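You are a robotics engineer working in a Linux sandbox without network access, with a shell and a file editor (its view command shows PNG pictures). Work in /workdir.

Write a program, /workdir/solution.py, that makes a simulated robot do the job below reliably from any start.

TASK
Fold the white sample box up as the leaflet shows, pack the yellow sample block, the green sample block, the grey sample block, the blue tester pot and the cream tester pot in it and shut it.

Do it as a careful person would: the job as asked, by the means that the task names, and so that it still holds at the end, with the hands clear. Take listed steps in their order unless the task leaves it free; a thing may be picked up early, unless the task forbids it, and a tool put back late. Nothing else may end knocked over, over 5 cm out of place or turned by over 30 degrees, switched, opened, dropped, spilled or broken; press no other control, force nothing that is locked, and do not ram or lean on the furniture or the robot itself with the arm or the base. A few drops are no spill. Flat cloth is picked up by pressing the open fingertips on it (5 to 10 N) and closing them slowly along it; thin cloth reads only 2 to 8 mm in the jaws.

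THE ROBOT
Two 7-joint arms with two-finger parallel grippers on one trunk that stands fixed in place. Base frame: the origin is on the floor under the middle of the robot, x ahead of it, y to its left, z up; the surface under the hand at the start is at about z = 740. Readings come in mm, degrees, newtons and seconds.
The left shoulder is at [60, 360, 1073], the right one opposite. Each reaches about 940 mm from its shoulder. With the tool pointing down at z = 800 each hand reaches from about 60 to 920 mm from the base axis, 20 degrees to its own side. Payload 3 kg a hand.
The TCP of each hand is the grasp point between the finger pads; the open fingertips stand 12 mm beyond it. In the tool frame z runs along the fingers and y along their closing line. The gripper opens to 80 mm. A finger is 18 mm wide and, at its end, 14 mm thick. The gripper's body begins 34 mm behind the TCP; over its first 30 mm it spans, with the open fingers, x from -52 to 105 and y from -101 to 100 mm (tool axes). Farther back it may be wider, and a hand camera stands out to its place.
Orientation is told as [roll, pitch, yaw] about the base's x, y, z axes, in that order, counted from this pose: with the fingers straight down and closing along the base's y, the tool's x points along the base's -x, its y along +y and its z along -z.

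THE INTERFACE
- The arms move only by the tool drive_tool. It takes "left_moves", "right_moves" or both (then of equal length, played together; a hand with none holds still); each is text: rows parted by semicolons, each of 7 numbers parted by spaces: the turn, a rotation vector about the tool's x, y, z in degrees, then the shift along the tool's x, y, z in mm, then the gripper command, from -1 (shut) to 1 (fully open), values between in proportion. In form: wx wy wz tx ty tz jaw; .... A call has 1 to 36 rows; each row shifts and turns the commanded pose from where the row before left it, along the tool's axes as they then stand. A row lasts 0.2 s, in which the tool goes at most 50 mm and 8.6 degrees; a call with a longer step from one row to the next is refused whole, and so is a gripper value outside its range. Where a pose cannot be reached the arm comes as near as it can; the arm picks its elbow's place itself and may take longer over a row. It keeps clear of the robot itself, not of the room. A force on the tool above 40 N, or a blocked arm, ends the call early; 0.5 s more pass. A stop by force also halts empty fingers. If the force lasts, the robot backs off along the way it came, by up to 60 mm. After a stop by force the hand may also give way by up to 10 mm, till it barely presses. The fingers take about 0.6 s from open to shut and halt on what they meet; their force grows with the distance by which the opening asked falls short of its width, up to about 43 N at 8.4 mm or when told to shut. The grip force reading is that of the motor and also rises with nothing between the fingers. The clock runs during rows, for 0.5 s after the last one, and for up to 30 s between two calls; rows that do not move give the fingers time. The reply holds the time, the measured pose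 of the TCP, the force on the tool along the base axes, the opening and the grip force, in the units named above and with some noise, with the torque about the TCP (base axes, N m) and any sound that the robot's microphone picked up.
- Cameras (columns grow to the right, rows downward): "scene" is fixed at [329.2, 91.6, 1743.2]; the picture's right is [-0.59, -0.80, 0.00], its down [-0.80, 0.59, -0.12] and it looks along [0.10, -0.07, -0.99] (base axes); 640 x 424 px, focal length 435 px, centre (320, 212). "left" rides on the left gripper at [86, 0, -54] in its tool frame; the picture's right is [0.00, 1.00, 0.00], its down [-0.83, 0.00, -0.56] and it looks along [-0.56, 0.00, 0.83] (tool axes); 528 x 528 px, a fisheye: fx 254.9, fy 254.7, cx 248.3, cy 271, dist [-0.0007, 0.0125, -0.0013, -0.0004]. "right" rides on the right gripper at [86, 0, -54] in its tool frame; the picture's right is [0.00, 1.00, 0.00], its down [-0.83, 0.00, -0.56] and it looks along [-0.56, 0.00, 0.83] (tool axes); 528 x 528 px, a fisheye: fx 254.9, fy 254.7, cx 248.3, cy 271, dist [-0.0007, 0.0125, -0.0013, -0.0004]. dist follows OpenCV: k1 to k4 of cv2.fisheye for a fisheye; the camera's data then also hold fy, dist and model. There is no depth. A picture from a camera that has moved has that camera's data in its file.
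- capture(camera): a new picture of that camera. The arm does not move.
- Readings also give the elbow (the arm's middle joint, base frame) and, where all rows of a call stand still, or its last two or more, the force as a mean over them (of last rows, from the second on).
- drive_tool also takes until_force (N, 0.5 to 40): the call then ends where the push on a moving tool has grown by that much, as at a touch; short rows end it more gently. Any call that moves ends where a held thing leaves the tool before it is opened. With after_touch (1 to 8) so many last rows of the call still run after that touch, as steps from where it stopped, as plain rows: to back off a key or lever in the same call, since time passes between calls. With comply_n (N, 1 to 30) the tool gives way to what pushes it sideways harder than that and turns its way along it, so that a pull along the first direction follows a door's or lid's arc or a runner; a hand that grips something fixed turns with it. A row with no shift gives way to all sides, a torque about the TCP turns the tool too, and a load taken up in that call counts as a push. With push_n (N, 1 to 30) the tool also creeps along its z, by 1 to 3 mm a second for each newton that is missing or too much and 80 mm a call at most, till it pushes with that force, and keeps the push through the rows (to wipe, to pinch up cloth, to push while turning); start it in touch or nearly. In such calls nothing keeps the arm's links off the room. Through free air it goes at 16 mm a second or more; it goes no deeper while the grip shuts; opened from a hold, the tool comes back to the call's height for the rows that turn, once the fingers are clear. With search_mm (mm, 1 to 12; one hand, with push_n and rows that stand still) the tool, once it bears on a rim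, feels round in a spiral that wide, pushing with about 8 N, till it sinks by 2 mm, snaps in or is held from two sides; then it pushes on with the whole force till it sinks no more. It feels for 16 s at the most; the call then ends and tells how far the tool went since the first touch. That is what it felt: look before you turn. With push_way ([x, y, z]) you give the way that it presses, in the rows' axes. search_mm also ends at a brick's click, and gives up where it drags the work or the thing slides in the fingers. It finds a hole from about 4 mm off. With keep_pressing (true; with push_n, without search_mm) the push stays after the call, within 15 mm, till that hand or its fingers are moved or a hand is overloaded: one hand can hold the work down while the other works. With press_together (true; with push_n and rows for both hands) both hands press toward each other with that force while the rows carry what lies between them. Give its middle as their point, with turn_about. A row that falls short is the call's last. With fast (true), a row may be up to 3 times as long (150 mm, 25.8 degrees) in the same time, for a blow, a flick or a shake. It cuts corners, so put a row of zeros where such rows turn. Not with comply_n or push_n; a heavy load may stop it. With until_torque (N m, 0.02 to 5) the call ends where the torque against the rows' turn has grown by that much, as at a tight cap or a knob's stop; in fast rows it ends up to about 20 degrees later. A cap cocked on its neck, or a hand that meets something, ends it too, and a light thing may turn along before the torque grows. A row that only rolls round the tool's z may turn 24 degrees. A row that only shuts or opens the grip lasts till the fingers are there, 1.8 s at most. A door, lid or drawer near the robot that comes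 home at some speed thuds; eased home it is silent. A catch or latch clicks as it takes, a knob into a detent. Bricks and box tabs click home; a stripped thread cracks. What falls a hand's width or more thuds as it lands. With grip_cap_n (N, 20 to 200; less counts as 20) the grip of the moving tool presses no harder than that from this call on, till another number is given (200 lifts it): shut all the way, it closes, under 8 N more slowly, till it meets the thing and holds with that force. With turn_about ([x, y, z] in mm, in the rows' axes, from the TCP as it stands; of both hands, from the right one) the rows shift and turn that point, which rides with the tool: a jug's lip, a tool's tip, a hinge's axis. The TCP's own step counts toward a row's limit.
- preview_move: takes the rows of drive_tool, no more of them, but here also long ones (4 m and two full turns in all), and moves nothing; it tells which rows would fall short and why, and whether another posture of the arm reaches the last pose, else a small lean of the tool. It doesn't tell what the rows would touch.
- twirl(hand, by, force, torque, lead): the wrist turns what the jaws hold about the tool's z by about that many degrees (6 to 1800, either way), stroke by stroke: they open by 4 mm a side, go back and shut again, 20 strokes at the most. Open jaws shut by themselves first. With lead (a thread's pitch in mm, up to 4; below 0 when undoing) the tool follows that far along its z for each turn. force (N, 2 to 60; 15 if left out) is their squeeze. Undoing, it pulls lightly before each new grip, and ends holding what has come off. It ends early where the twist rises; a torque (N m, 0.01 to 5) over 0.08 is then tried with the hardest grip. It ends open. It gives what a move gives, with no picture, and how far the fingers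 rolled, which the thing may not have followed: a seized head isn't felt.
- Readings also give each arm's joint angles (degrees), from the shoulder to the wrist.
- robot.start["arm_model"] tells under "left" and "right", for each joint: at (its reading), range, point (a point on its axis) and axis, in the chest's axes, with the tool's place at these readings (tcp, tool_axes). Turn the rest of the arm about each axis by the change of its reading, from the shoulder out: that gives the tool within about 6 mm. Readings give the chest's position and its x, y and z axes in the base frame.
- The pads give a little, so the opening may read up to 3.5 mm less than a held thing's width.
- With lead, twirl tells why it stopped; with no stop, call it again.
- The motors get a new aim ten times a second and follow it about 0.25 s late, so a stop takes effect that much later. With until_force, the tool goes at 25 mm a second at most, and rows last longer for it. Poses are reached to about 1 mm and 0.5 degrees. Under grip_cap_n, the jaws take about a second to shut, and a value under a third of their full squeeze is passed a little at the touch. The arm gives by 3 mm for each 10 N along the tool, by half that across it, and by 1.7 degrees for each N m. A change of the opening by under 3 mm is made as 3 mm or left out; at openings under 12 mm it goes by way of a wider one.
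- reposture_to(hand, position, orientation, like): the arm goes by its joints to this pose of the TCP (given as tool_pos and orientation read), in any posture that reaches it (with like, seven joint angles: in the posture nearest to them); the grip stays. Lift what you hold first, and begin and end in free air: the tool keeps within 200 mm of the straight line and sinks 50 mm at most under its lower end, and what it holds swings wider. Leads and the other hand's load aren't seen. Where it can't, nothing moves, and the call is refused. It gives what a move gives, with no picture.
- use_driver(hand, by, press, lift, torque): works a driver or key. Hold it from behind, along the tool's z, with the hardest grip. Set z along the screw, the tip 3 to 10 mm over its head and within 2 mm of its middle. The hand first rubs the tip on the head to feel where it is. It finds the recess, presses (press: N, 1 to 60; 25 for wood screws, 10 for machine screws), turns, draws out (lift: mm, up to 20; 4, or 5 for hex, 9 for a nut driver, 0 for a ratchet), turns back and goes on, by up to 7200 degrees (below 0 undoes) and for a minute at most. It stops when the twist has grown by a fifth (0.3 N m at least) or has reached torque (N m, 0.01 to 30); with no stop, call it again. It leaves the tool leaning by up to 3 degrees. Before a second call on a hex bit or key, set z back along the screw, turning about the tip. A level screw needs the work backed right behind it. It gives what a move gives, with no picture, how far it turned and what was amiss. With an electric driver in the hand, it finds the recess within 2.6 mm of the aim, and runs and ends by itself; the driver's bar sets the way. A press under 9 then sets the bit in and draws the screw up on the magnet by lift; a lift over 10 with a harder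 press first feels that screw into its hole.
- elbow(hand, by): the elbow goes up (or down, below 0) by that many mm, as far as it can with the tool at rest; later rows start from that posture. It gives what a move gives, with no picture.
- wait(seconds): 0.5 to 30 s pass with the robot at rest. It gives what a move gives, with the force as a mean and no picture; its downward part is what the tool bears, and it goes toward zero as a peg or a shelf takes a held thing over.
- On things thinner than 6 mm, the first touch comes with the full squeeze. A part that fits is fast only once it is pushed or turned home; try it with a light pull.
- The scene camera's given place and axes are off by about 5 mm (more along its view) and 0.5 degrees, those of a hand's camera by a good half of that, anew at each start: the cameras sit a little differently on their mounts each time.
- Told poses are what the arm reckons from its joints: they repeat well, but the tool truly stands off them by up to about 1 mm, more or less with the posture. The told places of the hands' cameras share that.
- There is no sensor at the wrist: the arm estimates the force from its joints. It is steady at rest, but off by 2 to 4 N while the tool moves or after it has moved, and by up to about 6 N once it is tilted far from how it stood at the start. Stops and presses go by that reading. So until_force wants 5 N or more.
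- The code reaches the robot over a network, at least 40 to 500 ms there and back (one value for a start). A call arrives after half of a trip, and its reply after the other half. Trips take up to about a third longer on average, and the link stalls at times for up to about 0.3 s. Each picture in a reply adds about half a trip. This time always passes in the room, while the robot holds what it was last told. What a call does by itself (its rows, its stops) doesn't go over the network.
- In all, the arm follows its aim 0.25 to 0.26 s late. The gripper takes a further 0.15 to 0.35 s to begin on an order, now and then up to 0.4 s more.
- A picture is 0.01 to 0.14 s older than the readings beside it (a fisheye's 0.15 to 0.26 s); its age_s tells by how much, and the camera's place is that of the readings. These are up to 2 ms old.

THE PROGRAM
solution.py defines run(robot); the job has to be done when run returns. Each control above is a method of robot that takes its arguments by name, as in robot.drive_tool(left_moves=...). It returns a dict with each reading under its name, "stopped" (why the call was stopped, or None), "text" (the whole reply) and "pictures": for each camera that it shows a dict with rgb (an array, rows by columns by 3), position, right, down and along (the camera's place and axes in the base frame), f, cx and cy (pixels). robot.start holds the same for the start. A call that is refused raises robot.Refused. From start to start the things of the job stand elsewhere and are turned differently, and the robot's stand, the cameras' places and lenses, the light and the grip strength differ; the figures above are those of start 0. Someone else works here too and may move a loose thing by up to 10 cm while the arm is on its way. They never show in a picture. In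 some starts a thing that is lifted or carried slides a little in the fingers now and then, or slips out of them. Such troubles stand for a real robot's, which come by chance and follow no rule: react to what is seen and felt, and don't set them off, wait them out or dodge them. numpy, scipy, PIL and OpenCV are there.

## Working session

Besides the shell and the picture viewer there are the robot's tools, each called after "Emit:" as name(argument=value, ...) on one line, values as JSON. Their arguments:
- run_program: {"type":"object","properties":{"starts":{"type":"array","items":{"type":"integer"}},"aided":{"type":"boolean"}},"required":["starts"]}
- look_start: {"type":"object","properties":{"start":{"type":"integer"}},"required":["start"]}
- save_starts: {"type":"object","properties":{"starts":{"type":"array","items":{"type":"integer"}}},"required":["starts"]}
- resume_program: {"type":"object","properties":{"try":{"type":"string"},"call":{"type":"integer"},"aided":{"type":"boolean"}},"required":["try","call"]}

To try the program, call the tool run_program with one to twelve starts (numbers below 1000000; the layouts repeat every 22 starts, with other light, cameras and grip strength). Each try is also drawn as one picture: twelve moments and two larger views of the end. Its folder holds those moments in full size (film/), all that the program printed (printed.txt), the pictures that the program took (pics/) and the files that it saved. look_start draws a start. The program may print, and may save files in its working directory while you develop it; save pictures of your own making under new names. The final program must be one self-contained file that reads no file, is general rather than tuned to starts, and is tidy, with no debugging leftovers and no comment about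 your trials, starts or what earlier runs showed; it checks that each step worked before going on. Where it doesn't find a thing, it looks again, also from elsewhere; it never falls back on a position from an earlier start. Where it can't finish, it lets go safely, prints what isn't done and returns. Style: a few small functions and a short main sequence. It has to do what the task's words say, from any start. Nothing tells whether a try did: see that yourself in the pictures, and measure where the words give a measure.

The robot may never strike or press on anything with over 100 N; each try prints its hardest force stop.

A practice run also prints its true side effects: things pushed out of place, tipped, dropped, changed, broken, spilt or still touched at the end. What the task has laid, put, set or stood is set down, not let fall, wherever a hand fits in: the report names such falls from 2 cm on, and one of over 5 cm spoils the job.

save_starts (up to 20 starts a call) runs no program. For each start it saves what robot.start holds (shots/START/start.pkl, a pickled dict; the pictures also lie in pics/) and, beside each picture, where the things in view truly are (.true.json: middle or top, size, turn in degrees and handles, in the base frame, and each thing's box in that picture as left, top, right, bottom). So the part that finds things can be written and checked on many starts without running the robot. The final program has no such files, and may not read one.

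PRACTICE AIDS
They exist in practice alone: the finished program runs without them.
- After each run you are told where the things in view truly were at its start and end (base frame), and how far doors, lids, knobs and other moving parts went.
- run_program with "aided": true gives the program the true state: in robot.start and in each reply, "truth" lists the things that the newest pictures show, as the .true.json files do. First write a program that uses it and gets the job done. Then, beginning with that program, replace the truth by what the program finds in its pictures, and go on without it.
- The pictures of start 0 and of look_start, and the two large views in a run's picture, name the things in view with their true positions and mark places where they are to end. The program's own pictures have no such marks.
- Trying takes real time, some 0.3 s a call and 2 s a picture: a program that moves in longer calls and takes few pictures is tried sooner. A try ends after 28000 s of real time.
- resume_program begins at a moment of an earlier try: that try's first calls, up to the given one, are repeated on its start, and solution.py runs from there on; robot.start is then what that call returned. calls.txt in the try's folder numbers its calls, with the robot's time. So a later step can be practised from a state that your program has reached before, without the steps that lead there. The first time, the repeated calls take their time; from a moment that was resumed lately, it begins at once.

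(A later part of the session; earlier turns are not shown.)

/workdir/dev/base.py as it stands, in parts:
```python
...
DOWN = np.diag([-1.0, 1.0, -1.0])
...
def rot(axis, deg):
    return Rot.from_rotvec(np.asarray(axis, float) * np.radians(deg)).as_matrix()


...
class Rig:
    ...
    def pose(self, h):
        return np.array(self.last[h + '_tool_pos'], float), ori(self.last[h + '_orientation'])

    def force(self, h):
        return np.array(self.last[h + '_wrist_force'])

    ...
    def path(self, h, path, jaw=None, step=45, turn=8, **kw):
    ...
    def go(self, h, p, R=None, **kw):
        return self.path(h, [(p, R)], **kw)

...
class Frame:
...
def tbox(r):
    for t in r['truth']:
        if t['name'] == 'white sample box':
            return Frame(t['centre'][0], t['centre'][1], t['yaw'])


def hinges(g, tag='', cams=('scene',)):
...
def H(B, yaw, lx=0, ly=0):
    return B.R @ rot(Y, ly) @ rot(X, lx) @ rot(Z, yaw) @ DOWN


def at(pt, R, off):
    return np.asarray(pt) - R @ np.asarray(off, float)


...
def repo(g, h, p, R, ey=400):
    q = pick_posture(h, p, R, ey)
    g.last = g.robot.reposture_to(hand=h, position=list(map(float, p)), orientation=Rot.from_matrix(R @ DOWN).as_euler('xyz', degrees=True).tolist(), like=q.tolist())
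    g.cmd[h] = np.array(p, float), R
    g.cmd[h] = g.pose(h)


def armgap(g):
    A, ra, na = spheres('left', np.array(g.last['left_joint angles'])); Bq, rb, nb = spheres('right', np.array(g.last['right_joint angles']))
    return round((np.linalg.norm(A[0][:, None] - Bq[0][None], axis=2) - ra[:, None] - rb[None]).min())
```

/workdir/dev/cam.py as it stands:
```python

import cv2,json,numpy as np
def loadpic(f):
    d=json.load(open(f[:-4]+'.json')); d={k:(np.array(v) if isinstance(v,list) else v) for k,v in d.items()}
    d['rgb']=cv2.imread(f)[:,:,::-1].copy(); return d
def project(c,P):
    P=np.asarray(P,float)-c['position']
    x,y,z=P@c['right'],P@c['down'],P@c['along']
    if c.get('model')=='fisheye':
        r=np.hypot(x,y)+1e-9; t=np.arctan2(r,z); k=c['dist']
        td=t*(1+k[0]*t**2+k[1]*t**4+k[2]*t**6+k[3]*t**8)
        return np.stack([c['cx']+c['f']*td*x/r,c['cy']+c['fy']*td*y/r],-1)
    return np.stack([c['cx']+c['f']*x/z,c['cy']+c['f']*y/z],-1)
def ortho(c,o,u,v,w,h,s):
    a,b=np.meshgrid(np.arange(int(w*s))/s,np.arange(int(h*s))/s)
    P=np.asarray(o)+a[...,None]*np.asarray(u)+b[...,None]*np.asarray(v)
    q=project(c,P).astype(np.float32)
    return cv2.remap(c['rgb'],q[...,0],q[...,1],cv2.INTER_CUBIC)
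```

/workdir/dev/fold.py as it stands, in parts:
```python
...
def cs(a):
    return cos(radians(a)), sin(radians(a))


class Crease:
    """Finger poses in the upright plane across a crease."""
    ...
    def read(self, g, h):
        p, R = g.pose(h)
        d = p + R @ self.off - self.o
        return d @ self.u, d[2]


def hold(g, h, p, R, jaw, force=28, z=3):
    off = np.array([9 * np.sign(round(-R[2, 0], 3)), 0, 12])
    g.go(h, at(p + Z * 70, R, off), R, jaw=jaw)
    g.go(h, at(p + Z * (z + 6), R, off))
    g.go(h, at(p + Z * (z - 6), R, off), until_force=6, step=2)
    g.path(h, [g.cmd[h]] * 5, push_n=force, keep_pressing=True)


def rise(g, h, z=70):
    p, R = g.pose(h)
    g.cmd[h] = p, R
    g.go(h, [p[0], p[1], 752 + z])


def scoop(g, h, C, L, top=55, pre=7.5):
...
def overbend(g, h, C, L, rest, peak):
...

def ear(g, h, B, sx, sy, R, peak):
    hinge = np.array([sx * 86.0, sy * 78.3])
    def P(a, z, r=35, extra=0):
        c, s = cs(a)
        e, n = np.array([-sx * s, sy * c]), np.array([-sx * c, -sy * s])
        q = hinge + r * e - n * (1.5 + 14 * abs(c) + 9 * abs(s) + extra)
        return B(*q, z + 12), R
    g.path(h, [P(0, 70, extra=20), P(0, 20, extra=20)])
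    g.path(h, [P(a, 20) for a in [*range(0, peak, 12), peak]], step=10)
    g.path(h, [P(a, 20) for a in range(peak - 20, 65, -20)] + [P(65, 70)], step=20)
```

Emit:
run_program(starts=[4], aided=true)

```text
start 4: the program ran to its end; ended at 111 s after 63 calls; force stops 2, the hardest at 40 N; side effects: sample box lid is still touched; picture: runs/018_start4/film.png
truly, at the start (base frame, mm): white sample box middle [427.0, 6.0, 742.0], turned -2.0 degrees; yellow sample block middle [610.0, 242.0, 749.0], turned 153.0 degrees; white sample box inside top [427.0, 8.0, 743.0], turned -2.0 degrees; green sample block middle [634.0, 125.0, 749.0], turned -52.0 degrees; grey sample block middle [612.0, -97.0, 749.0], turned 76.0 degrees; blue tester pot middle [544.0, -192.0, 749.0], turned -110.0 degrees; cream tester pot middle [615.0, -207.0, 749.0], turned 18.0 degrees; white sample box right lid wing middle [531.0, 210.0, 741.0], turned to 0.0 degrees (shut 90.0, open 0.0); white sample box lid middle [435.0, 211.0, 741.0], turned to 0.1 degrees (shut 90.0, open 0.0); white sample box right back ear middle [536.0, 106.0, 742.0], turned to -0.0 degrees (shut 90.0, open 0.0); white sample box lid flap middle [440.0, 306.0, 741.0], turned to -0.0 degrees (shut 90.0, open 0.0); white sample box back wall middle [431.0, 111.0, 742.0], turned to -0.1 degrees (shut 90.0, open 0.0); white sample box left lid wing middle [341.0, 218.0, 741.0], turned to 0.0 degrees (shut 90.0, open 0.0); white sample box left back ear middle [326.0, 115.0, 742.0], turned to -0.0 degrees (shut 90.0, open 0.0); white sample box right side middle [532.0, 1.0, 742.0], turned to -0.0 degrees (shut 90.0, open 0.0); white sample box right front ear middle [527.0,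 -106.0, 742.0], turned to 0.0 degrees (shut 90.0, open 0.0)
truly, at the end (base frame, mm): white sample box middle [359.0, 38.0, 742.0], turned -17.0 degrees; yellow sample block middle [610.0, 242.0, 749.0], turned 153.0 degrees; white sample box inside top [359.0, 40.0, 743.0], turned -17.0 degrees; green sample block middle [634.0, 125.0, 749.0], turned -52.0 degrees; grey sample block middle [612.0, -97.0, 749.0], turned 76.0 degrees; blue tester pot middle [544.0, -192.0, 749.0], turned -110.0 degrees; cream tester pot middle [615.0, -207.0, 749.0], turned 18.0 degrees; white sample box lid middle [420.0, 234.0, 741.0], turned to 0.0 degrees (shut 90.0, open 0.0); white sample box right lid wing middle [511.0, 209.0, 742.0], turned to 0.2 degrees (shut 90.0, open 0.0); white sample box back wall middle [390.0, 139.0, 742.0], turned to -0.0 degrees (shut 90.0, open 0.0); white sample box right back ear middle [475.0, 111.0, 764.0], turned to 1.0 degrees (shut 90.0, open 0.0); white sample box left lid wing middle [330.0, 265.0, 742.0], turned to 0.2 degrees (shut 90.0, open 0.0); white sample box lid flap middle [448.0, 325.0, 742.0], turned to 0.1 degrees (shut 90.0, open 0.0); white sample box left back ear middle [290.0, 169.0, 742.0], turned to 1.2 degrees (shut 90.0, open 0.0); white sample box right front ear middle [397.0, -78.0, 771.0], turned to 44.1 degrees (shut 90.0, open 0.0); white sample box right side middle [444.0, 11.0, 764.0], turned to 69.5 degrees (shut 90.0, open 0.0)
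truly, parts that move: white sample box right lid wing turns from 90 (shut) to 0 (open) degrees: 0 at the start, 0 to 0.2 on the way, 0.2 at the end; white sample box lid turns from 90 (shut) to 0 (open) degrees: 0.1 at the start, -0 to 0.8 on the way, 0 at the end; white sample box right back ear turns from 90 (shut) to 0 (open) degrees: -0 at the start, -0.9 to 1.2 on the way, 1 at the end; white sample box lid flap turns from 90 (shut) to 0 (open) degrees: -0 at the start, -0 to 0.1 on the way, 0.1 at the end; white sample box back wall turns from 90 (shut) to 0 (open) degrees: -0.1 at the start, -1 to 0 on the way, -0 at the end; white sample box left lid wing turns from 90 (shut) to 0 (open) degrees: 0 at the start, 0 to 0.2 on the way, 0.2 at the end; white sample box left back ear turns from 90 (shut) to 0 (open) degrees: -0 at the start, -0 to 1.2 on the way, 1.2 at the end; white sample box right side turns from 90 (shut) to 0 (open) degrees: -0 at the start, -0 to 134.9 on the way, 69.5 at the end
scoop z0 0.1 edge 46.0 pre 13.7 end 8.2
scooped gap 76 BOX ([426.0, 5.0, 741.0], -3.0, 0) rs=22
  >> stopped in row 4 (left hand): the force on the tool passed its limit at 40 N (the readings are from after the stop); the commanded pose is now the measured one
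scoop z0 61.4 edge -133.7 pre 2.5 end 0.6
scooped gap 96 BOX ([426.0, 6.0, 742.0], -3.0, 0) rs=22
over [ 8.9 -0.9  3.4]
over gap 113 BOX ([424.0, 6.0, 742.0], -3.0, 0) l=1 rbe=-1 rs=69 bw=-1 rfe=-1
over [-1.  -0.4  1.1]
over gap 113 BOX ([424.0, 6.0, 742.0], -3.0, 0) l=1 bw=-1 rbe=-1
  >> stopped in row 11 (left hand): the force on the tool passed its limit at 40 N (the readings are from after the stop); the commanded pose is now the measured one
ear gap 251 BOX ([400.0, 36.0, 742.0], -9.0, 0) rfe=44 rbe=-1 lbe=1 wt=1
ear gap 251 BOX ([400.0, 36.0, 742.0], -9.0, 0) wt=1 iw=1 rfe=44 rbe=-1
ear gap 47 BOX ([359.0, 38.0, 742.0], -17.0, 0) rbe=1 rs=70 lbe=1 rfe=44
ear gap 46 BOX ([359.0, 38.0, 742.0], -17.0, 0) rbe=1 lbe=1 rs=70
end BOX ([359.0, 38.0, 742.0], -17.0, 0) rbe=1 lbe=1 rfe=44 rs=70
```

View /workdir/runs/018_start4/film.png

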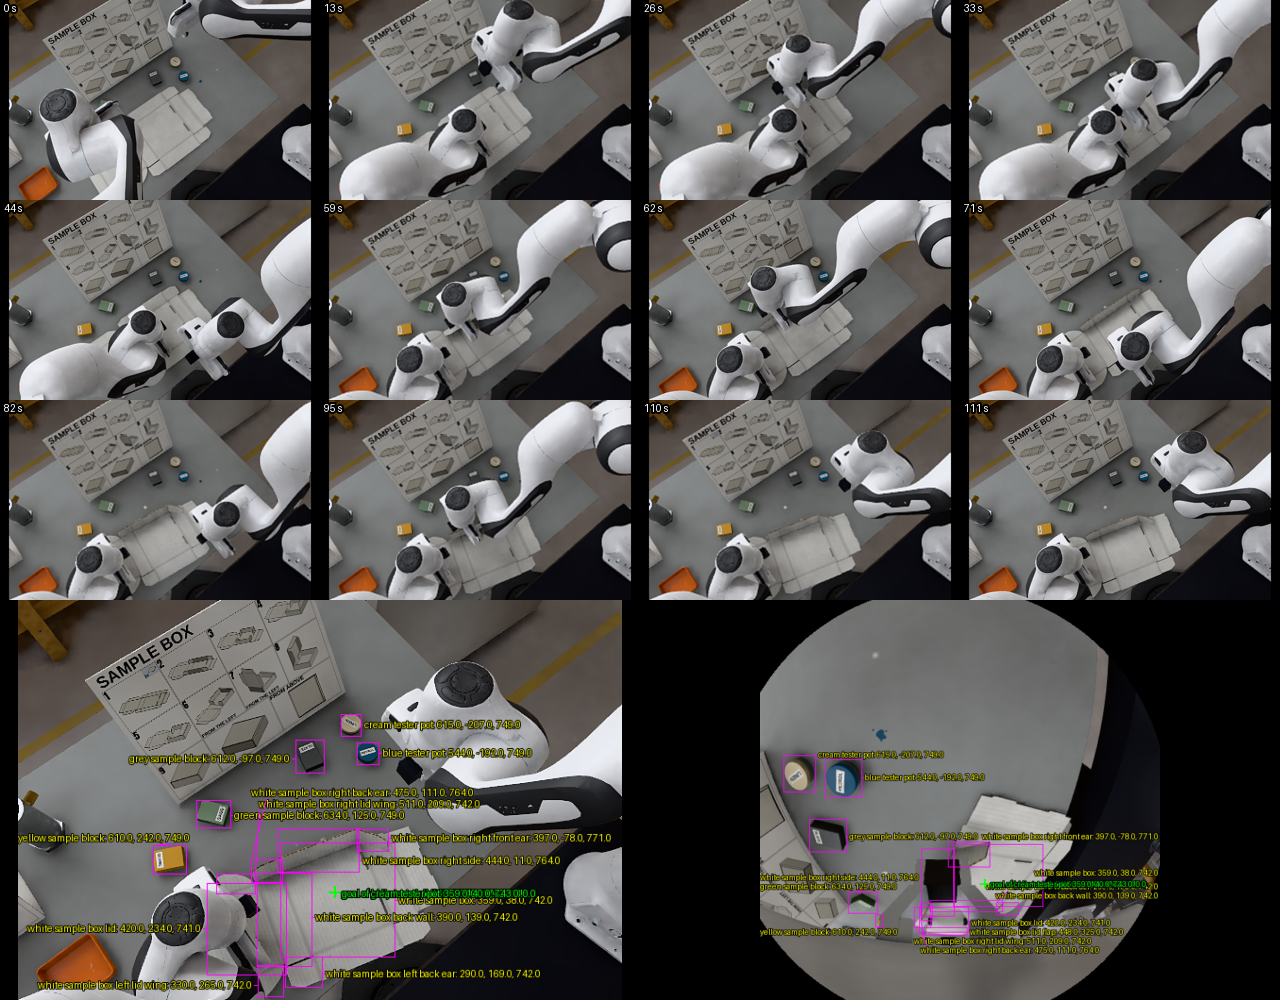

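```bash
cd /workdir; ls runs/018_start4/film; cut -c1-60 runs/018_start4/calls.txt | paste - - - - | head -20
```

```text
00_0s.png
01_13s.png
02_26s.png
03_33s.png
04_44s.png
05_59s.png
06_62s.png
07_71s.png
08_82s.png
09_95s.png
10_110s.png
11_111s.png
1 3.6 s reposture_to	2 6.6 s reposture_to	3 8.1 s drive_tool	4 9.2 s drive_tool
5 11.0 s drive_tool	6 12.7 s drive_tool	7 14.6 s drive_tool	8 16.5 s drive_tool
9 19.3 s drive_tool	10 20.4 s drive_tool	11 23.9 s drive_tool	12 25.7 s drive_tool
13 26.8 s drive_tool	14 27.0 s capture	15 27.3 s capture	16 28.9 s drive_tool
17 31.6 s drive_tool	18 33.0 s drive_tool	19 34.1 s drive_tool	20 37.7 s drive_tool
21 43.0 s drive_tool	22 43.9 s drive_tool	23 44.1 s capture	24 44.5 s capture
25 45.7 s drive_tool	26 47.3 s drive_tool	27 48.4 s drive_tool	28 50.2 s drive_tool
29 52.0 s drive_tool	30 54.5 s drive_tool	31 59.0 s drive_tool	32 61.1 s drive_tool
33 61.3 s capture	34 61.7 s capture	35 64.3 s drive_tool	36 68.8 s drive_tool
37 70.7 s drive_tool	38 71.0 s capture	39 71.3 s capture	40 74.0 s drive_tool
41 76.9 s drive_tool	42 79.2 s drive_tool	43 79.5 s capture	44 79.8 s capture
45 82.1 s drive_tool	46 86.0 s drive_tool	47 88.1 s drive_tool	48 88.3 s capture
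49 88.7 s capture	50 91.3 s drive_tool	51 95.3 s drive_tool	52 97.4 s drive_tool
53 97.6 s capture	54 98.0 s capture	55 100.2 s drive_tool	56 104.2 s drive_tool
57 106.3 s drive_tool	58 106.5 s capture	59 106.9 s capture	60 109.6 s drive_tool
61 109.8 s capture	62 110.2 s capture	63 110.5 s capture	
```

```bash
cd /workdir; cat > dev/t13.py <<'E'
def run(robot):
    g = Rig(robot)
    F, K = 'right', 'left'
    g.jaw[F] = 0
    B = Frame(424, 6, -3)
    R = H(B, 90)
    sx, sy = 1, -1
    hinge = np.array([sx * 86.0, sy * 78.3])
    def P(a, z, r=35, extra=0):
        c, s = cs(a)
        e, n = np.array([-sx * s, sy * c]), np.array([-sx * c, -sy * s])
        q = hinge + r * e - n * (1.5 + 14 * abs(c) + 9 * abs(s) + extra)
        return B(*q, z + 12), R
    g.path(F, [P(0, 70, extra=20), P(0, 20, extra=20)])
    for a in (20, 45, 60, 72, 84, 96, 110, 125, 140, 156):
        g.go(F, *P(a, 20), step=5)
        hinges(g, '%d %s %s' % (a, g.force(F), g.force(K)), ('left', 'right'))
        if g.last['stopped']: break
E
cat dev/base.py dev/ik.py dev/fold.py dev/t13.py > solution.py
```

```text
(no output)
```

Emit:
resume_program(try="018_start4", call=39, aided=true)

```text
start 4: the program ran to its end; ended at 87 s after 19 calls; force stops 2, the hardest at 43 N; side effects: sample box lid is still touched; sample box right front ear is still touched; picture: runs/019_start4/film.png
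truly, at the start (base frame, mm): white sample box middle [427.0, 6.0, 742.0], turned -2.0 degrees; yellow sample block middle [610.0, 242.0, 749.0], turned 153.0 degrees; white sample box inside top [427.0, 8.0, 743.0], turned -2.0 degrees; green sample block middle [634.0, 125.0, 749.0], turned -52.0 degrees; grey sample block middle [612.0, -97.0, 749.0], turned 76.0 degrees; blue tester pot middle [544.0, -192.0, 749.0], turned -110.0 degrees; cream tester pot middle [615.0, -207.0, 749.0], turned 18.0 degrees; white sample box right lid wing middle [531.0, 210.0, 741.0], turned to 0.0 degrees (shut 90.0, open 0.0); white sample box lid middle [435.0, 211.0, 741.0], turned to 0.1 degrees (shut 90.0, open 0.0); white sample box right back ear middle [536.0, 106.0, 742.0], turned to -0.0 degrees (shut 90.0, open 0.0); white sample box lid flap middle [440.0, 306.0, 741.0], turned to -0.0 degrees (shut 90.0, open 0.0); white sample box back wall middle [431.0, 111.0, 742.0], turned to -0.1 degrees (shut 90.0, open 0.0); white sample box left lid wing middle [341.0, 218.0, 741.0], turned to 0.0 degrees (shut 90.0, open 0.0); white sample box left back ear middle [326.0, 115.0, 742.0], turned to -0.0 degrees (shut 90.0, open 0.0); white sample box right side middle [532.0, 1.0, 742.0], turned to -0.0 degrees (shut 90.0, open 0.0); white sample box right front ear middle [527.0, -106.0, 742.0], turned to 0.0 degrees (shut 90.0, open 0.0)
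truly, at the end (base frame, mm): white sample box middle [395.0, 34.0, 742.0], turned -11.0 degrees; yellow sample block middle [610.0, 242.0, 749.0], turned 153.0 degrees; white sample box inside top [395.0, 36.0, 743.0], turned -11.0 degrees; green sample block middle [634.0, 125.0, 749.0], turned -52.0 degrees; grey sample block middle [612.0, -97.0, 749.0], turned 76.0 degrees; blue tester pot middle [544.0, -192.0, 749.0], turned -110.0 degrees; cream tester pot middle [615.0, -207.0, 749.0], turned 18.0 degrees; white sample box right front ear middle [454.0, -85.0, 767.0], turned to 17.9 degrees (shut 90.0, open 0.0); white sample box lid middle [432.0, 236.0, 741.0], turned to 0.0 degrees (shut 90.0, open 0.0); white sample box back wall middle [414.0, 138.0, 741.0], turned to -0.0 degrees (shut 90.0, open 0.0); white sample box right lid wing middle [526.0, 222.0, 742.0], turned to 0.1 degrees (shut 90.0, open 0.0); white sample box left lid wing middle [339.0, 256.0, 742.0], turned to 0.1 degrees (shut 90.0, open 0.0); white sample box right back ear middle [502.0, 121.0, 764.0], turned to -1.3 degrees (shut 90.0, open 0.0); white sample box wall top middle [371.0, -96.0, 742.0], turned to -0.1 degrees (shut 90.0, open 0.0); white sample box front wall middle [376.0, -69.0, 742.0], turned to 0.0 degrees (shut 90.0, open 0.0); white sample box inner wall middle [366.0, -122.0, 742.0], turned to 1.1 degrees (shut 90.0, open 0.0)
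truly, parts that move: white sample box right lid wing turns from 90 (shut) to 0 (open) degrees: 0 at the start, 0 to 0.1 on the way, 0.1 at the end; white sample box lid turns from 90 (shut) to 0 (open) degrees: 0.1 at the start, -0 to 1 on the way, 0 at the end; white sample box right back ear turns from 90 (shut) to 0 (open) degrees: -0 at the start, -1.3 to -0 on the way, -1.3 at the end; white sample box lid flap turns from 90 (shut) to 0 (open) degrees: -0 at the start, -0 to -0 on the way, 0 at the end; white sample box back wall turns from 90 (shut) to 0 (open) degrees: -0.1 at the start, -1 to 2.4 on the way, -0 at the end; white sample box left lid wing turns from 90 (shut) to 0 (open) degrees: 0 at the start, 0 to 0.1 on the way, 0.1 at the end; white sample box left back ear turns from 90 (shut) to 0 (open) degrees: -0 at the start, -0 to -0 on the way, 0 at the end; white sample box right side turns from 90 (shut) to 0 (open) degrees: -0 at the start, -0 to 134.9 on the way, 69.4 at the end
20 [ 4.2 -0.9  1.6] [-1.6  6.1 26.5] BOX ([424.0, 6.0, 742.0], -3.0, 0) l=1 rfe=14 bw=-1
45 [ 9.6 -3.   1.8] [-1.7  4.2 25.8] BOX ([422.0, 5.0, 743.0], -4.0, 1) rfe=21 fw=-4 wt=1 bw=1 iw=2
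60 [  8.7 -10.7   5. ] [-2.   4.7 25.3] BOX ([421.0, 6.0, 744.0], -4.0, 2) rfe=31 fw=-9 wt=4 bw=2 iw=2
72 [  8.9 -23.5   9.5] [-2.1  6.4 25.7] BOX ([419.0, 7.0, 746.0], -5.0, 3) l=1 rfe=36 fw=-12 wt=7 iw=3 bw=2
84 [  7.1 -37.   14.4] [-2.9 11.4 27. ] BOX ([418.0, 10.0, 747.0], -5.0, 3) rfe=38 l=1 fw=-15 wt=9 iw=3 bw=2
  >> stopped in row 2 (right hand): the force on the tool passed its limit at 43 N (the readings are from after the stop); the commanded pose is now the measured one
96 [-0.2 -3.2  2.9] [ 0.2 -3.9  5.5] BOX ([395.0, 34.0, 742.0], -11.0, 0) rfe=18 rbe=-1 iw=1
```

```bash
cd /workdir
python3 - <<'E'
import cv2,glob,numpy as np
print(sorted(glob.glob('runs/018_start4/pics/*.png'))[:8], sorted(glob.glob('runs/016_start4/pics/*.png'))[:8])
a=cv2.imread('runs/018_start4/film/03_33s.png'); b=cv2.imread('runs/018_start4/film/11_111s.png'); print(a.shape)
h,w=a.shape[:2]
A=cv2.resize(a[int(h*.15):int(h*.8),int(w*.25):int(w*.75)],None,fx=2,fy=2,interpolation=cv2.INTER_CUBIC)
Bb=cv2.resize(b[int(h*.0):int(h*.65),int(w*.5):],None,fx=2,fy=2,interpolation=cv2.INTER_CUBIC)
n=min(len(A),len(Bb)); cv2.imwrite('v/a.png',np.hstack([A[:n],Bb[:n]]))
E
```

```text
['runs/018_start4/pics/000_left.png', 'runs/018_start4/pics/000_right.png', 'runs/018_start4/pics/000_scene.png', 'runs/018_start4/pics/018_left.png', 'runs/018_start4/pics/019_scene.png', 'runs/018_start4/pics/029_left.png', 'runs/018_start4/pics/030_scene.png', 'runs/018_start4/pics/041_left.png'] ['runs/016_start4/pics/000_left.png', 'runs/016_start4/pics/000_right.png', 'runs/016_start4/pics/000_scene.png', 'runs/016_start4/pics/014_left.png', 'runs/016_start4/pics/015_right.png', 'runs/016_start4/pics/017_left.png', 'runs/016_start4/pics/018_right.png', 'runs/016_start4/pics/021_left.png']
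(400, 640, 3)
```

View /workdir/v/a.png

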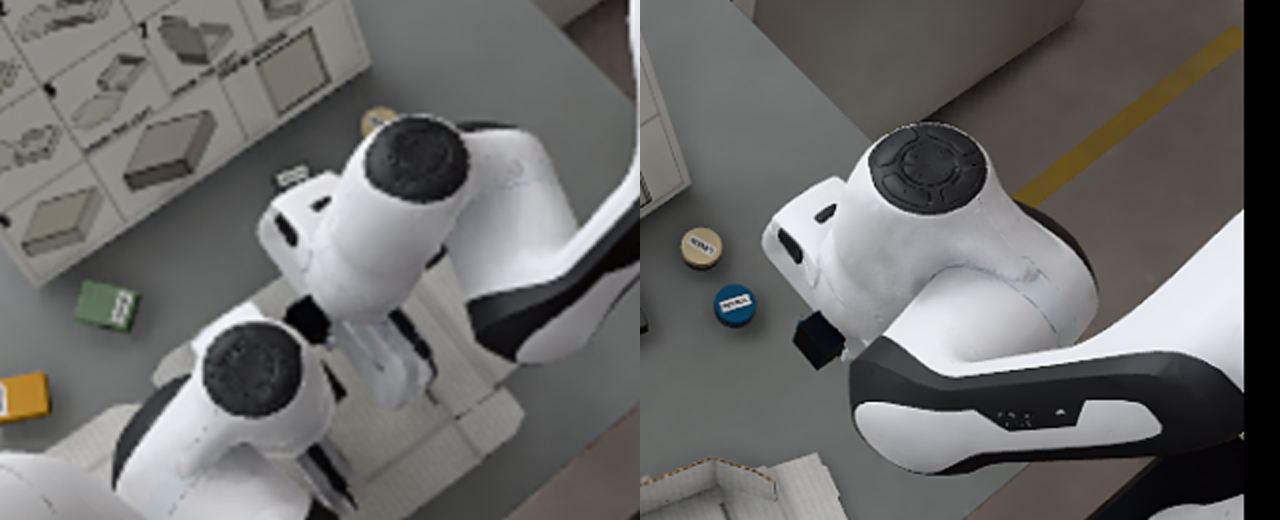

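```bash
cd /workdir; cat > dev/t14.py <<'E'
import json
def run(robot):
    g = Rig(robot)
    B = Frame(0, 0, 0)
    RL = rot(X, -56) @ H(B, -90)
    RL = H(B, 90, -90 - 34 + 34 * 2) if False else H(B, -90, -56 - 68)
    RL = H(B, 90, -56 - 68 + 68)
    for R in (H(B, -90, -56), H(B, 90, -56)):
        print(R @ np.array([-.56, 0, .83]))
    RL = H(B, -90, -56)
    repo(g, 'left', [500, 200, 1000], RL, 400)
    for yaw in (0, 90):
        repo(g, 'right', [500, -120, 980], H(B, yaw), 400)
        r = robot.capture(camera='left')
        print(g.pose('right'))
E
cat dev/base.py dev/ik.py dev/fold.py dev/t14.py > solution.py
```

```text
(no output)
```

Emit:
run_program(starts=[4], aided=true)

```text
start 4: the program ran to its end; ended at 11 s after 5 calls; force stops 0; side effects: none; picture: runs/020_start4/film.png
truly, at the start (base frame, mm): white sample box middle [427.0, 6.0, 742.0], turned -2.0 degrees; yellow sample block middle [610.0, 242.0, 749.0], turned 153.0 degrees; white sample box inside top [427.0, 8.0, 743.0], turned -2.0 degrees; green sample block middle [634.0, 125.0, 749.0], turned -52.0 degrees; grey sample block middle [612.0, -97.0, 749.0], turned 76.0 degrees; blue tester pot middle [544.0, -192.0, 749.0], turned -110.0 degrees; cream tester pot middle [615.0, -207.0, 749.0], turned 18.0 degrees; white sample box right lid wing middle [531.0, 210.0, 741.0], turned to 0.0 degrees (shut 90.0, open 0.0); white sample box lid middle [435.0, 211.0, 741.0], turned to 0.1 degrees (shut 90.0, open 0.0); white sample box right back ear middle [536.0, 106.0, 742.0], turned to -0.0 degrees (shut 90.0, open 0.0); white sample box lid flap middle [440.0, 306.0, 741.0], turned to -0.0 degrees (shut 90.0, open 0.0); white sample box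 back wall middle [431.0, 111.0, 742.0], turned to -0.1 degrees (shut 90.0, open 0.0); white sample box left lid wing middle [341.0, 218.0, 741.0], turned to 0.0 degrees (shut 90.0, open 0.0); white sample box left back ear middle [326.0, 115.0, 742.0], turned to -0.0 degrees (shut 90.0, open 0.0); white sample box right side middle [532.0, 1.0, 742.0], turned to -0.0 degrees (shut 90.0, open 0.0); white sample box right front ear middle [527.0, -106.0, 742.0], turned to 0.0 degrees (shut 90.0, open 0.0)
truly, at the end (base frame, mm): white sample box middle [427.0, 6.0, 742.0], turned -2.0 degrees; yellow sample block middle [610.0, 242.0, 749.0], turned 153.0 degrees; white sample box inside top [427.0, 8.0, 743.0], turned -2.0 degrees; green sample block middle [634.0, 125.0, 749.0], turned -52.0 degrees; grey sample block middle [612.0, -97.0, 749.0], turned 76.0 degrees; blue tester pot middle [544.0, -192.0, 749.0], turned -110.0 degrees; cream tester pot middle [615.0, -207.0, 749.0], turned 18.0 degrees; white sample box right front ear middle [527.0, -106.0, 742.0], turned to 0.0 degrees (shut 90.0, open 0.0); white sample box wall top middle [421.0, -126.0, 742.0], turned to 0.0 degrees (shut 90.0, open 0.0); white sample box front wall middle [422.0, -99.0, 742.0], turned to 0.0 degrees (shut 90.0, open 0.0); white sample box inner wall middle [420.0, -153.0, 742.0], turned to 0.0 degrees (shut 90.0, open 0.0); white sample box right lid wing middle [531.0, 210.0, 741.0], turned to 0.0 degrees (shut 90.0, open 0.0); white sample box lid middle [435.0, 211.0, 741.0], turned to 0.1 degrees (shut 90.0, open 0.0); white sample box right side middle [532.0, 1.0, 742.0], turned to -0.0 degrees (shut 90.0, open 0.0); white sample box right back ear middle [536.0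, 106.0, 742.0], turned to -0.0 degrees (shut 90.0, open 0.0); white sample box back wall middle [431.0, 111.0, 742.0], turned to -0.1 degrees (shut 90.0, open 0.0)
truly, parts that move: white sample box right lid wing turns from 90 (shut) to 0 (open) degrees: 0 at the start, 0 to 0 on the way, 0 at the end; white sample box lid turns from 90 (shut) to 0 (open) degrees: 0.1 at the start, 0.1 to 0.1 on the way, 0.1 at the end; white sample box right back ear turns from 90 (shut) to 0 (open) degrees: -0 at the start, -0 to -0 on the way, -0 at the end; white sample box lid flap turns from 90 (shut) to 0 (open) degrees: -0 at the start, -0 to -0 on the way, -0 at the end; white sample box back wall turns from 90 (shut) to 0 (open) degrees: -0.1 at the start, -0.1 to -0.1 on the way, -0.1 at the end; white sample box left lid wing turns from 90 (shut) to 0 (open) degrees: 0 at the start, 0 to 0 on the way, 0 at the end; white sample box left back ear turns from 90 (shut) to 0 (open) degrees: -0 at the start, -0 to -0 on the way, -0 at the end; white sample box right side turns from 90 (shut) to 0 (open) degrees: -0 at the start, -0 to -0 on the way, -0 at the end
[ 0. -1.  0.]
[ 0.  -0.4 -0.9]
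(array([ 500.1, -119.9,  979.5]), array([[-1.,  0.,  0.],
       [ 0.,  1., -0.],
       [ 0., -0., -1.]]))
(array([ 499.8, -120.4,  979.4]), array([[ 0., -1., -0.],
       [-1., -0., -0.],
       [ 0.,  0., -1.]]))
```

```bash
cd /workdir; ls runs/020_start4/pics; python3 - <<'E'
import sys,glob; sys.path.insert(0,'dev')
from cam import *
fs=sorted(glob.glob('runs/020_start4/pics/*left.png'))[1:]
out=[]
for f in fs:
    c=loadpic(f); s=2
    im=ortho(c,[500+150,-120,979.5+240],[-1,0,0],[0,0,-1],300,270,s)[:,:,::-1].copy()
    for k in range(-140,150,20):
        cv2.line(im,(int((150-k)*s),0),(int((150-k)*s),8),(0,0,255)); cv2.putText(im,str(k),(int((150-k)*s)-12,20),0,.35,(0,0,255))
    for k in range(-20,240,20):
        cv2.line(im,(0,int((240-k)*s)),(600,int((240-k)*s)),(0,255,0) if k%100==0 else (0,90,0),1) if k%100==0 else cv2.line(im,(0,int((240-k)*s)),(10,int((240-k)*s)),(0,0,255)); cv2.putText(im,str(k),(12,int((240-k)*s)+4),0,.35,(0,0,255))
    out.append(im); print(c['position'])
cv2.imwrite('v/a.png',np.hstack(out))
E
```

```text
000_left.json
000_left.png
000_right.json
000_right.png
000_scene.json
000_scene.png
004_left.json
004_left.png
006_left.json
006_left.png
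[500.3 293.8 958.2]
[500.3 293.7 958.3]
```

View /workdir/v/a.png

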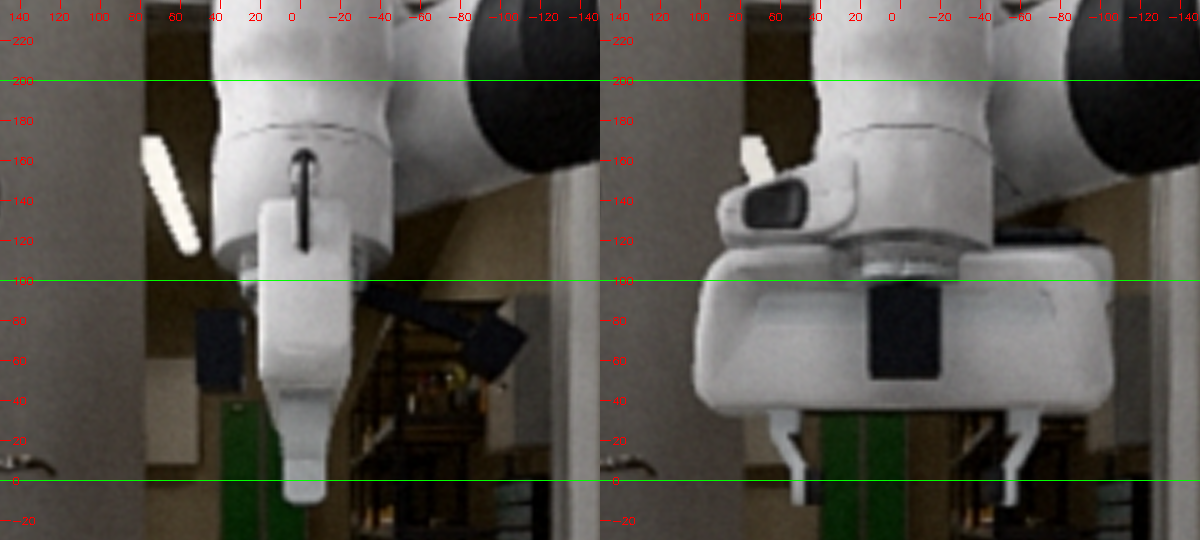

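```bash
cd /workdir
python3 - <<'E'
s=open('/workdir/dev/fold.py').read()
i=s.index('def ear(')
s=s[:i]+'''def grip(g, h, width, **kw):
    g.path(h, [g.cmd[h]] * 3, jaw=width, **kw)


def ear(g, h, B, sx, sy, peak=146, tilt=82):
    r = 40 if sy < 0 else 36
    def P(a, up=41):
        T = rot(Y, sx * (90 - tilt)) @ rot(Z, sx * sy * a)
        return B(*(np.array([sx * 81.5, sy * 78.3, 1.5]) + T @ [0, sy * r, up])), B.R @ T @ rot(Z, -90 * sx * sy) @ DOWN
    g.path(h, [(P(0, 90)[0], H(B, 0)), P(0, 90), P(0)], jaw=50, turn=8.5)
    grip(g, h, 0, grip_cap_n=20)
    w = g.last[h + '_gripper_width']
    g.path(h, [P(a) for a in np.linspace(0, peak, 20)[1:]])
    print('ear w', w, g.last[h + '_gripper_width'], g.force(h), g.last[h + '_ft_torque'], 'q7', g.last[h + '_joint angles'][6])
    g.path(h, [P(a) for a in np.linspace(peak, 85, 9)[1:]])
    grip(g, h, 25)
    g.go(h, *P(85, 90))
'''
open('/workdir/dev/fold.py','w').write(s)
E
cat > dev/t12.py <<'E'
ALL = ('left', 'right', 'scene')
def run(robot):
    g = Rig(robot)
    B = tbox(robot.start)
    F, K = 'right', 'left'
    RF, RK = H(B, 90, 15), H(B, -90, -5)
    repo(g, K, B(0, 120, 200), RK, 450)
    repo(g, F, B(100, -100, 200), RF, 450)
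    hold(g, K, B(0, 57, 0), RK, 80)
    for s in (1, -1):
        g.go(F, B(s * 130, -70, 80))
        scoop(g, F, Crease(B, s * 81.5, -28, (s, 0), RF), 47); g.go(F, B(s * 130, -70, 80))
    rise(g, K)
    hold(g, K, B(0, 255, 0), H(B, -90, -10), 80)
    RF = H(B, 90)
    for s in (1, -1):
        overbend(g, F, Crease(B, s * 81.5, 55, (s, 0), RF), 47, 22, 148)
    hinges(g, 'over gap %d' % armgap(g), ALL)
    for sy in (-1, 1):
        for sx in (1, -1):
            ear(g, F, B, sx, sy)
            hinges(g, 'ear gap %d' % armgap(g), ('left', 'right'))
    g.go(F, B(0, -200, 150), H(B, 90))
    hinges(g, 'end', ALL)
E
cat dev/base.py dev/ik.py dev/fold.py dev/t12.py > solution.py
```

```text
(no output)
```

Emit:
run_program(starts=[4], aided=true)

```text
start 4: the program ran to its end; ended at 156 s after 72 calls; force stops 1, the hardest at 40 N; side effects: sample box lid is still touched; picture: runs/021_start4/film.png
truly, at the start (base frame, mm): white sample box middle [427.0, 6.0, 742.0], turned -2.0 degrees; yellow sample block middle [610.0, 242.0, 749.0], turned 153.0 degrees; white sample box inside top [427.0, 8.0, 743.0], turned -2.0 degrees; green sample block middle [634.0, 125.0, 749.0], turned -52.0 degrees; grey sample block middle [612.0, -97.0, 749.0], turned 76.0 degrees; blue tester pot middle [544.0, -192.0, 749.0], turned -110.0 degrees; cream tester pot middle [615.0, -207.0, 749.0], turned 18.0 degrees; white sample box right lid wing middle [531.0, 210.0, 741.0], turned to 0.0 degrees (shut 90.0, open 0.0); white sample box lid middle [435.0, 211.0, 741.0], turned to 0.1 degrees (shut 90.0, open 0.0); white sample box right back ear middle [536.0, 106.0, 742.0], turned to -0.0 degrees (shut 90.0, open 0.0); white sample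 box lid flap middle [440.0, 306.0, 741.0], turned to -0.0 degrees (shut 90.0, open 0.0); white sample box back wall middle [431.0, 111.0, 742.0], turned to -0.1 degrees (shut 90.0, open 0.0); white sample box left lid wing middle [341.0, 218.0, 741.0], turned to 0.0 degrees (shut 90.0, open 0.0); white sample box left back ear middle [326.0, 115.0, 742.0], turned to -0.0 degrees (shut 90.0, open 0.0); white sample box right side middle [532.0, 1.0, 742.0], turned to -0.0 degrees (shut 90.0, open 0.0); white sample box right front ear middle [527.0, -106.0, 742.0], turned to 0.0 degrees (shut 90.0, open 0.0)
truly, at the end (base frame, mm): white sample box middle [430.0, 4.0, 742.0], turned -2.0 degrees; yellow sample block middle [610.0, 242.0, 749.0], turned 153.0 degrees; white sample box inside top [430.0, 6.0, 743.0], turned -2.0 degrees; green sample block middle [634.0, 125.0, 749.0], turned -52.0 degrees; grey sample block middle [612.0, -97.0, 749.0], turned 76.0 degrees; blue tester pot middle [544.0, -192.0, 749.0], turned -110.0 degrees; cream tester pot middle [615.0, -207.0, 749.0], turned 18.0 degrees; white sample box lid middle [438.0, 209.0, 741.0], turned to -0.0 degrees (shut 90.0, open 0.0); white sample box lid flap middle [442.0, 305.0, 742.0], turned to 0.4 degrees (shut 90.0, open 0.0); white sample box left lid wing middle [343.0, 216.0, 742.0], turned to 0.1 degrees (shut 90.0, open 0.0); white sample box right lid wing middle [533.0, 208.0, 742.0], turned to 0.2 degrees (shut 90.0, open 0.0); white sample box back wall middle [434.0, 109.0, 741.0], turned to -0.0 degrees (shut 90.0, open 0.0); white sample box inner wall middle [423.0, -154.0, 742.0], turned to -0.0 degrees (shut 90.0, open 0.0); white sample box wall top middle [424.0, -128.0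, 742.0], turned to -0.0 degrees (shut 90.0, open 0.0); white sample box left front ear middle [361.0, -79.0, 774.0], turned to 75.1 degrees (shut 90.0, open 0.0); white sample box right front ear middle [489.0, -85.0, 773.0], turned to 74.1 degrees (shut 90.0, open 0.0)
truly, parts that move: white sample box right lid wing turns from 90 (shut) to 0 (open) degrees: 0 at the start, 0 to 0.2 on the way, 0.2 at the end; white sample box lid turns from 90 (shut) to 0 (open) degrees: 0.1 at the start, -0 to 0.8 on the way, -0 at the end; white sample box right back ear turns from 90 (shut) to 0 (open) degrees: -0 at the start, -1.9 to 145 on the way, 74 at the end; white sample box lid flap turns from 90 (shut) to 0 (open) degrees: -0 at the start, -0 to 0.4 on the way, 0.4 at the end; white sample box back wall turns from 90 (shut) to 0 (open) degrees: -0.1 at the start, -1 to 1.5 on the way, -0 at the end; white sample box left lid wing turns from 90 (shut) to 0 (open) degrees: 0 at the start, 0 to 0.1 on the way, 0.1 at the end; white sample box left back ear turns from 90 (shut) to 0 (open) degrees: -0 at the start, -1.2 to 145.9 on the way, 74.4 at the end; white sample box right side turns from 90 (shut) to 0 (open) degrees: -0 at the start, -0 to 137.1 on the way, 71 at the end
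scoop z0 0.3 edge 46.2 pre 14.6 end 8.8
scoop z0 0.3 edge 49.8 pre 9.1 end 0.2
  >> stopped in row 2 (left hand): the force on the tool passed its limit at 40 N (the readings are from after the stop); the commanded pose is now the measured one
over [ 9.5 -4.2  6. ]
over [-1.1 -1.   7.2]
over gap 147 BOX ([439.0, 5.0, 742.0], -1.0, 0) l=1 ls=67 bw=-1 rbe=-1
ear w 3.0 3.0 [-0.4 -5.9  1.1] [0.19, -0.2, -0.32] q7 99.4
ear gap 276 BOX ([430.0, 4.0, 742.0], -2.0, 0) rfe=74 rs=69
ear w 2.7 2.7 [ 3.7 -6.9  3.7] [0.48, 0.46, 0.15] q7 3.0
ear gap 277 BOX ([430.0, 4.0, 742.0], -2.0, 0) lfe=75 ls=66
ear w 2.7 2.7 [-0.8 -7.8  2.4] [-0.14, -0.14, -0.3] q7 -23.5
ear gap 103 BOX ([430.0, 4.0, 742.0], -2.0, 0) rbe=74 rs=71 rfe=74
ear w 2.7 2.7 [ 5.7 -6.   5. ] [0.27, 0.35, -0.06] q7 88.9
ear gap 121 BOX ([430.0, 4.0, 742.0], -2.0, 0) lbe=74 ls=67 rbe=74 lfe=75
end BOX ([430.0, 4.0, 742.0], -2.0, 0) lfe=75 rfe=74
```

```bash
cd /workdir; cut -c1-60 runs/021_start4/calls.txt | sed 's/ s drive_tool//' | tr '\n' ';'; ls runs/021_start4/pics/*.png | tail -5
```

```text
1 3.6 s reposture_to;2 6.6 s reposture_to;3 8.1;4 9.2;5 11.1;6 12.8;7 14.3;8 15.8;9 17.6;10 20.7;11 21.8;12 25.4;13 27.1;14 28.2;15 30.9;16 33.3;17 35.2;18 37.2;19 38.3;20 41.9;21 43.4;22 45.3;23 46.4;24 48.1;25 49.6;26 50.9;27 52.6;28 55.3;29 60.2;30 62.1;31 64.6;32 69.5;33 71.5;34 71.7 s capture;35 72.0 s capture;36 72.4 s capture;37 78.2;38 82.0;39 86.6;40 88.9;41 91.5;42 92.6;43 92.8 s capture;44 93.2 s capture;45 98.6;46 102.4;47 106.9;48 109.3;49 111.0;50 112.3;51 112.6 s capture;52 112.9 s capture;53 117.6;54 121.6;55 126.2;56 128.5;57 130.7;58 131.8;59 132.0 s capture;60 132.3 s capture;61 136.7;62 140.6;63 145.1;64 147.4;65 149.6;66 150.8;67 151.0 s capture;68 151.4 s capture;69 154.4;70 154.7 s capture;71 155.0 s capture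;72 155.3 s capture;runs/021_start4/pics/088_left.png
runs/021_start4/pics/089_right.png
runs/021_start4/pics/092_left.png
runs/021_start4/pics/093_right.png
runs/021_start4/pics/094_scene.png
```

```bash
cd /workdir
cat > dev/t11.py <<'E'
def run(robot):
    g = Rig(robot)
    g.jaw['right'] = 0
    B = Frame(426.5, 3.5, -3)
    R = H(B, 90, 15)
    y = -25
    off = (9, 14, 12)
    def P(x, z): return at(B(x, y, z), R, off), R
    def arc(a, r):
        a = np.radians(a)
        return P(81.5 + r * np.cos(a) + 1.5 * np.sin(a), 1.5 + r * np.sin(a) - 1.5 * np.cos(a))
    g.path('right', [P(135, 60), P(130, 12), P(121, 12), P(110, 22)])
    for t, dwell in ((150, 0), (150, 0), (150, 25), (160, 0), (170, 0), (180, 0), (190, 0)):
        g.path('right', [P(100, 28), P(83, 36)] + [arc(a, 39) for a in range(95, t + 1, 5)], step=8)
        if dwell: robot.wait(seconds=dwell)
        hinges(g, '%d %d %s' % (t, dwell, g.force('right')), ('left', 'right'))
        g.path('right', [arc(a, 39) for a in range(t, 89, -15)] + [P(115, 30)], step=15); hinges(g, ' rel', ('left', 'right'))
E
cat dev/base.py dev/ik.py dev/t11.py > solution.py
```

```text
(no output)
```

Emit:
resume_program(try="016_start4", call=33, aided=true)

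```text
start 4: the program ran to its end; ended at 140 s after 44 calls; force stops 2, the hardest at 43 N; side effects: sample box is still touched; sample box right side is still touched; picture: runs/022_start4/film.png
truly, at the start (base frame, mm): white sample box middle [427.0, 6.0, 742.0], turned -2.0 degrees; yellow sample block middle [610.0, 242.0, 749.0], turned 153.0 degrees; white sample box inside top [427.0, 8.0, 743.0], turned -2.0 degrees; green sample block middle [634.0, 125.0, 749.0], turned -52.0 degrees; grey sample block middle [612.0, -97.0, 749.0], turned 76.0 degrees; blue tester pot middle [544.0, -192.0, 749.0], turned -110.0 degrees; cream tester pot middle [615.0, -207.0, 749.0], turned 18.0 degrees; white sample box right lid wing middle [531.0, 210.0, 741.0], turned to 0.0 degrees (shut 90.0, open 0.0); white sample box lid middle [435.0, 211.0, 741.0], turned to 0.1 degrees (shut 90.0, open 0.0); white sample box right back ear middle [536.0, 106.0, 742.0], turned to -0.0 degrees (shut 90.0, open 0.0); white sample box lid flap middle [440.0, 306.0, 741.0], turned to -0.0 degrees (shut 90.0, open 0.0); white sample box back wall middle [431.0, 111.0, 742.0], turned to -0.1 degrees (shut 90.0, open 0.0); white sample box left lid wing middle [341.0, 218.0, 741.0], turned to 0.0 degrees (shut 90.0, open 0.0); white sample box left back ear middle [326.0, 115.0, 742.0], turned to -0.0 degrees (shut 90.0, open 0.0); white sample box right side middle [532.0, 1.0, 742.0], turned to -0.0 degrees (shut 90.0, open 0.0); white sample box right front ear middle [527.0, -106.0, 742.0], turned to 0.0 degrees (shut 90.0, open 0.0)
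truly, at the end (base frame, mm): white sample box middle [423.0, 4.0, 741.0], turned -3.0 degrees; yellow sample block middle [610.0, 242.0, 749.0], turned 153.0 degrees; white sample box inside top [423.0, 6.0, 743.0], turned -3.0 degrees; green sample block middle [634.0, 125.0, 749.0], turned -52.0 degrees; grey sample block middle [612.0, -97.0, 749.0], turned 76.0 degrees; cream tester pot middle [615.0, -207.0, 749.0], turned 18.0 degrees; white sample box right side middle [483.0, 1.0, 750.0], turned to 159.3 degrees (shut 90.0, open 0.0); white sample box back wall middle [429.0, 109.0, 741.0], turned to 0.0 degrees (shut 90.0, open 0.0); white sample box right front ear middle [488.0, -85.0, 776.0], turned to -74.9 degrees (shut 90.0, open 0.0); white sample box left back ear middle [324.0, 114.0, 742.0], turned to 0.0 degrees (shut 90.0, open 0.0); white sample box left side middle [318.0, 9.0, 742.0], turned to 0.0 degrees (shut 90.0, open 0.0); white sample box right back ear middle [496.0, 85.0, 774.0], turned to -75.0 degrees (shut 90.0, open 0.0); white sample box front wall middle [418.0, -101.0, 742.0], turned to 0.1 degrees (shut 90.0, open 0.0); white sample box wall top middle [417.0, -128.0, 742.0], turned to -0.0 degrees (shut 90.0, open 0.0); white sample box inner wall middle [415.0, -155.0, 742.0], turned to -0.0 degrees (shut 90.0, open 0.0); white sample box lid middle [434.0, 209.0, 742.0], turned to -0.0 degrees (shut 90.0, open 0.0)
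truly, parts that move: white sample box right lid wing turns from 90 (shut) to 0 (open) degrees: 0 at the start, 0 to 0 on the way, 0 at the end; white sample box lid turns from 90 (shut) to 0 (open) degrees: 0.1 at the start, -0.1 to 0.1 on the way, -0 at the end; white sample box right back ear turns from 90 (shut) to 0 (open) degrees: -0 at the start, -78.5 to -0 on the way, -75 at the end; white sample box lid flap turns from 90 (shut) to 0 (open) degrees: -0 at the start, -0 to -0 on the way, -0 at the end; white sample box back wall turns from 90 (shut) to 0 (open) degrees: -0.1 at the start, -0.1 to 0 on the way, 0 at the end; white sample box left lid wing turns from 90 (shut) to 0 (open) degrees: 0 at the start, 0 to 0 on the way, 0 at the end; white sample box left back ear turns from 90 (shut) to 0 (open) degrees: -0 at the start, -0 to -0 on the way, 0 at the end; white sample box right side turns from 90 (shut) to 0 (open) degrees: -0 at the start, -0 to 161 on the way, 159.3 at the end
150 0 [ 4.8 -4.  10.7] BOX ([427.0, 3.0, 741.0], -3.0, 0) rs=140 rfe=-11 rbe=-11
 rel BOX ([427.0, 3.0, 741.0], -3.0, 0) rs=74 rbe=-1
150 0 [ 5.2 -0.8 13. ] BOX ([427.0, 3.0, 741.0], -3.0, 0) rs=141 rfe=-13 rbe=-13
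 rel BOX ([427.0, 3.0, 741.0], -3.0, 0) rs=79 rfe=-1 rbe=-1
150 25 [ 6.4 -2.5 11.2] BOX ([427.0, 3.0, 741.0], -3.0, 0) rs=142 rfe=-16 rbe=-16
 rel BOX ([427.0, 3.0, 741.0], -3.0, 0) rs=84 rfe=-4 rbe=-4
160 0 [ 6.8 -2.5 16.3] BOX ([427.0, 3.0, 741.0], -3.0, 0) rs=147 rfe=-28 rbe=-28
 rel BOX ([427.0, 3.0, 741.0], -3.0, 0) rs=86 rfe=-10 rbe=-11
170 0 [ 4.6 -3.9 21.4] BOX ([427.0, 3.0, 741.0], -3.0, 0) rs=157 rfe=-62 rbe=-62
 rel BOX ([427.0, 3.0, 741.0], -3.0, 0) rs=90 rfe=-33 rbe=-33
180 0 [ 2.1 -4.4 26.7] BOX ([427.0, 3.0, 741.0], -3.0, 0) rs=161 rfe=-79 rbe=-78
 rel BOX ([427.0, 3.0, 741.0], -3.0, 0) rs=93 rfe=-40 rbe=-40
  >> stopped in row 25 (right hand): the force on the tool passed its limit at 42 N (the readings are from after the stop); the commanded pose is now the measured one
190 0 [-6.7 -6.4 21.6] BOX ([423.0, 4.0, 741.0], -3.0, 0) rs=159 rfe=-75 rbe=-75
  >> stopped in row 3 (right hand): the force on the tool passed its limit at 43 N (the readings are from after the stop); the commanded pose is now the measured one
 rel BOX ([423.0, 4.0, 741.0], -3.0, 0) rs=159 rfe=-75 rbe=-75
```

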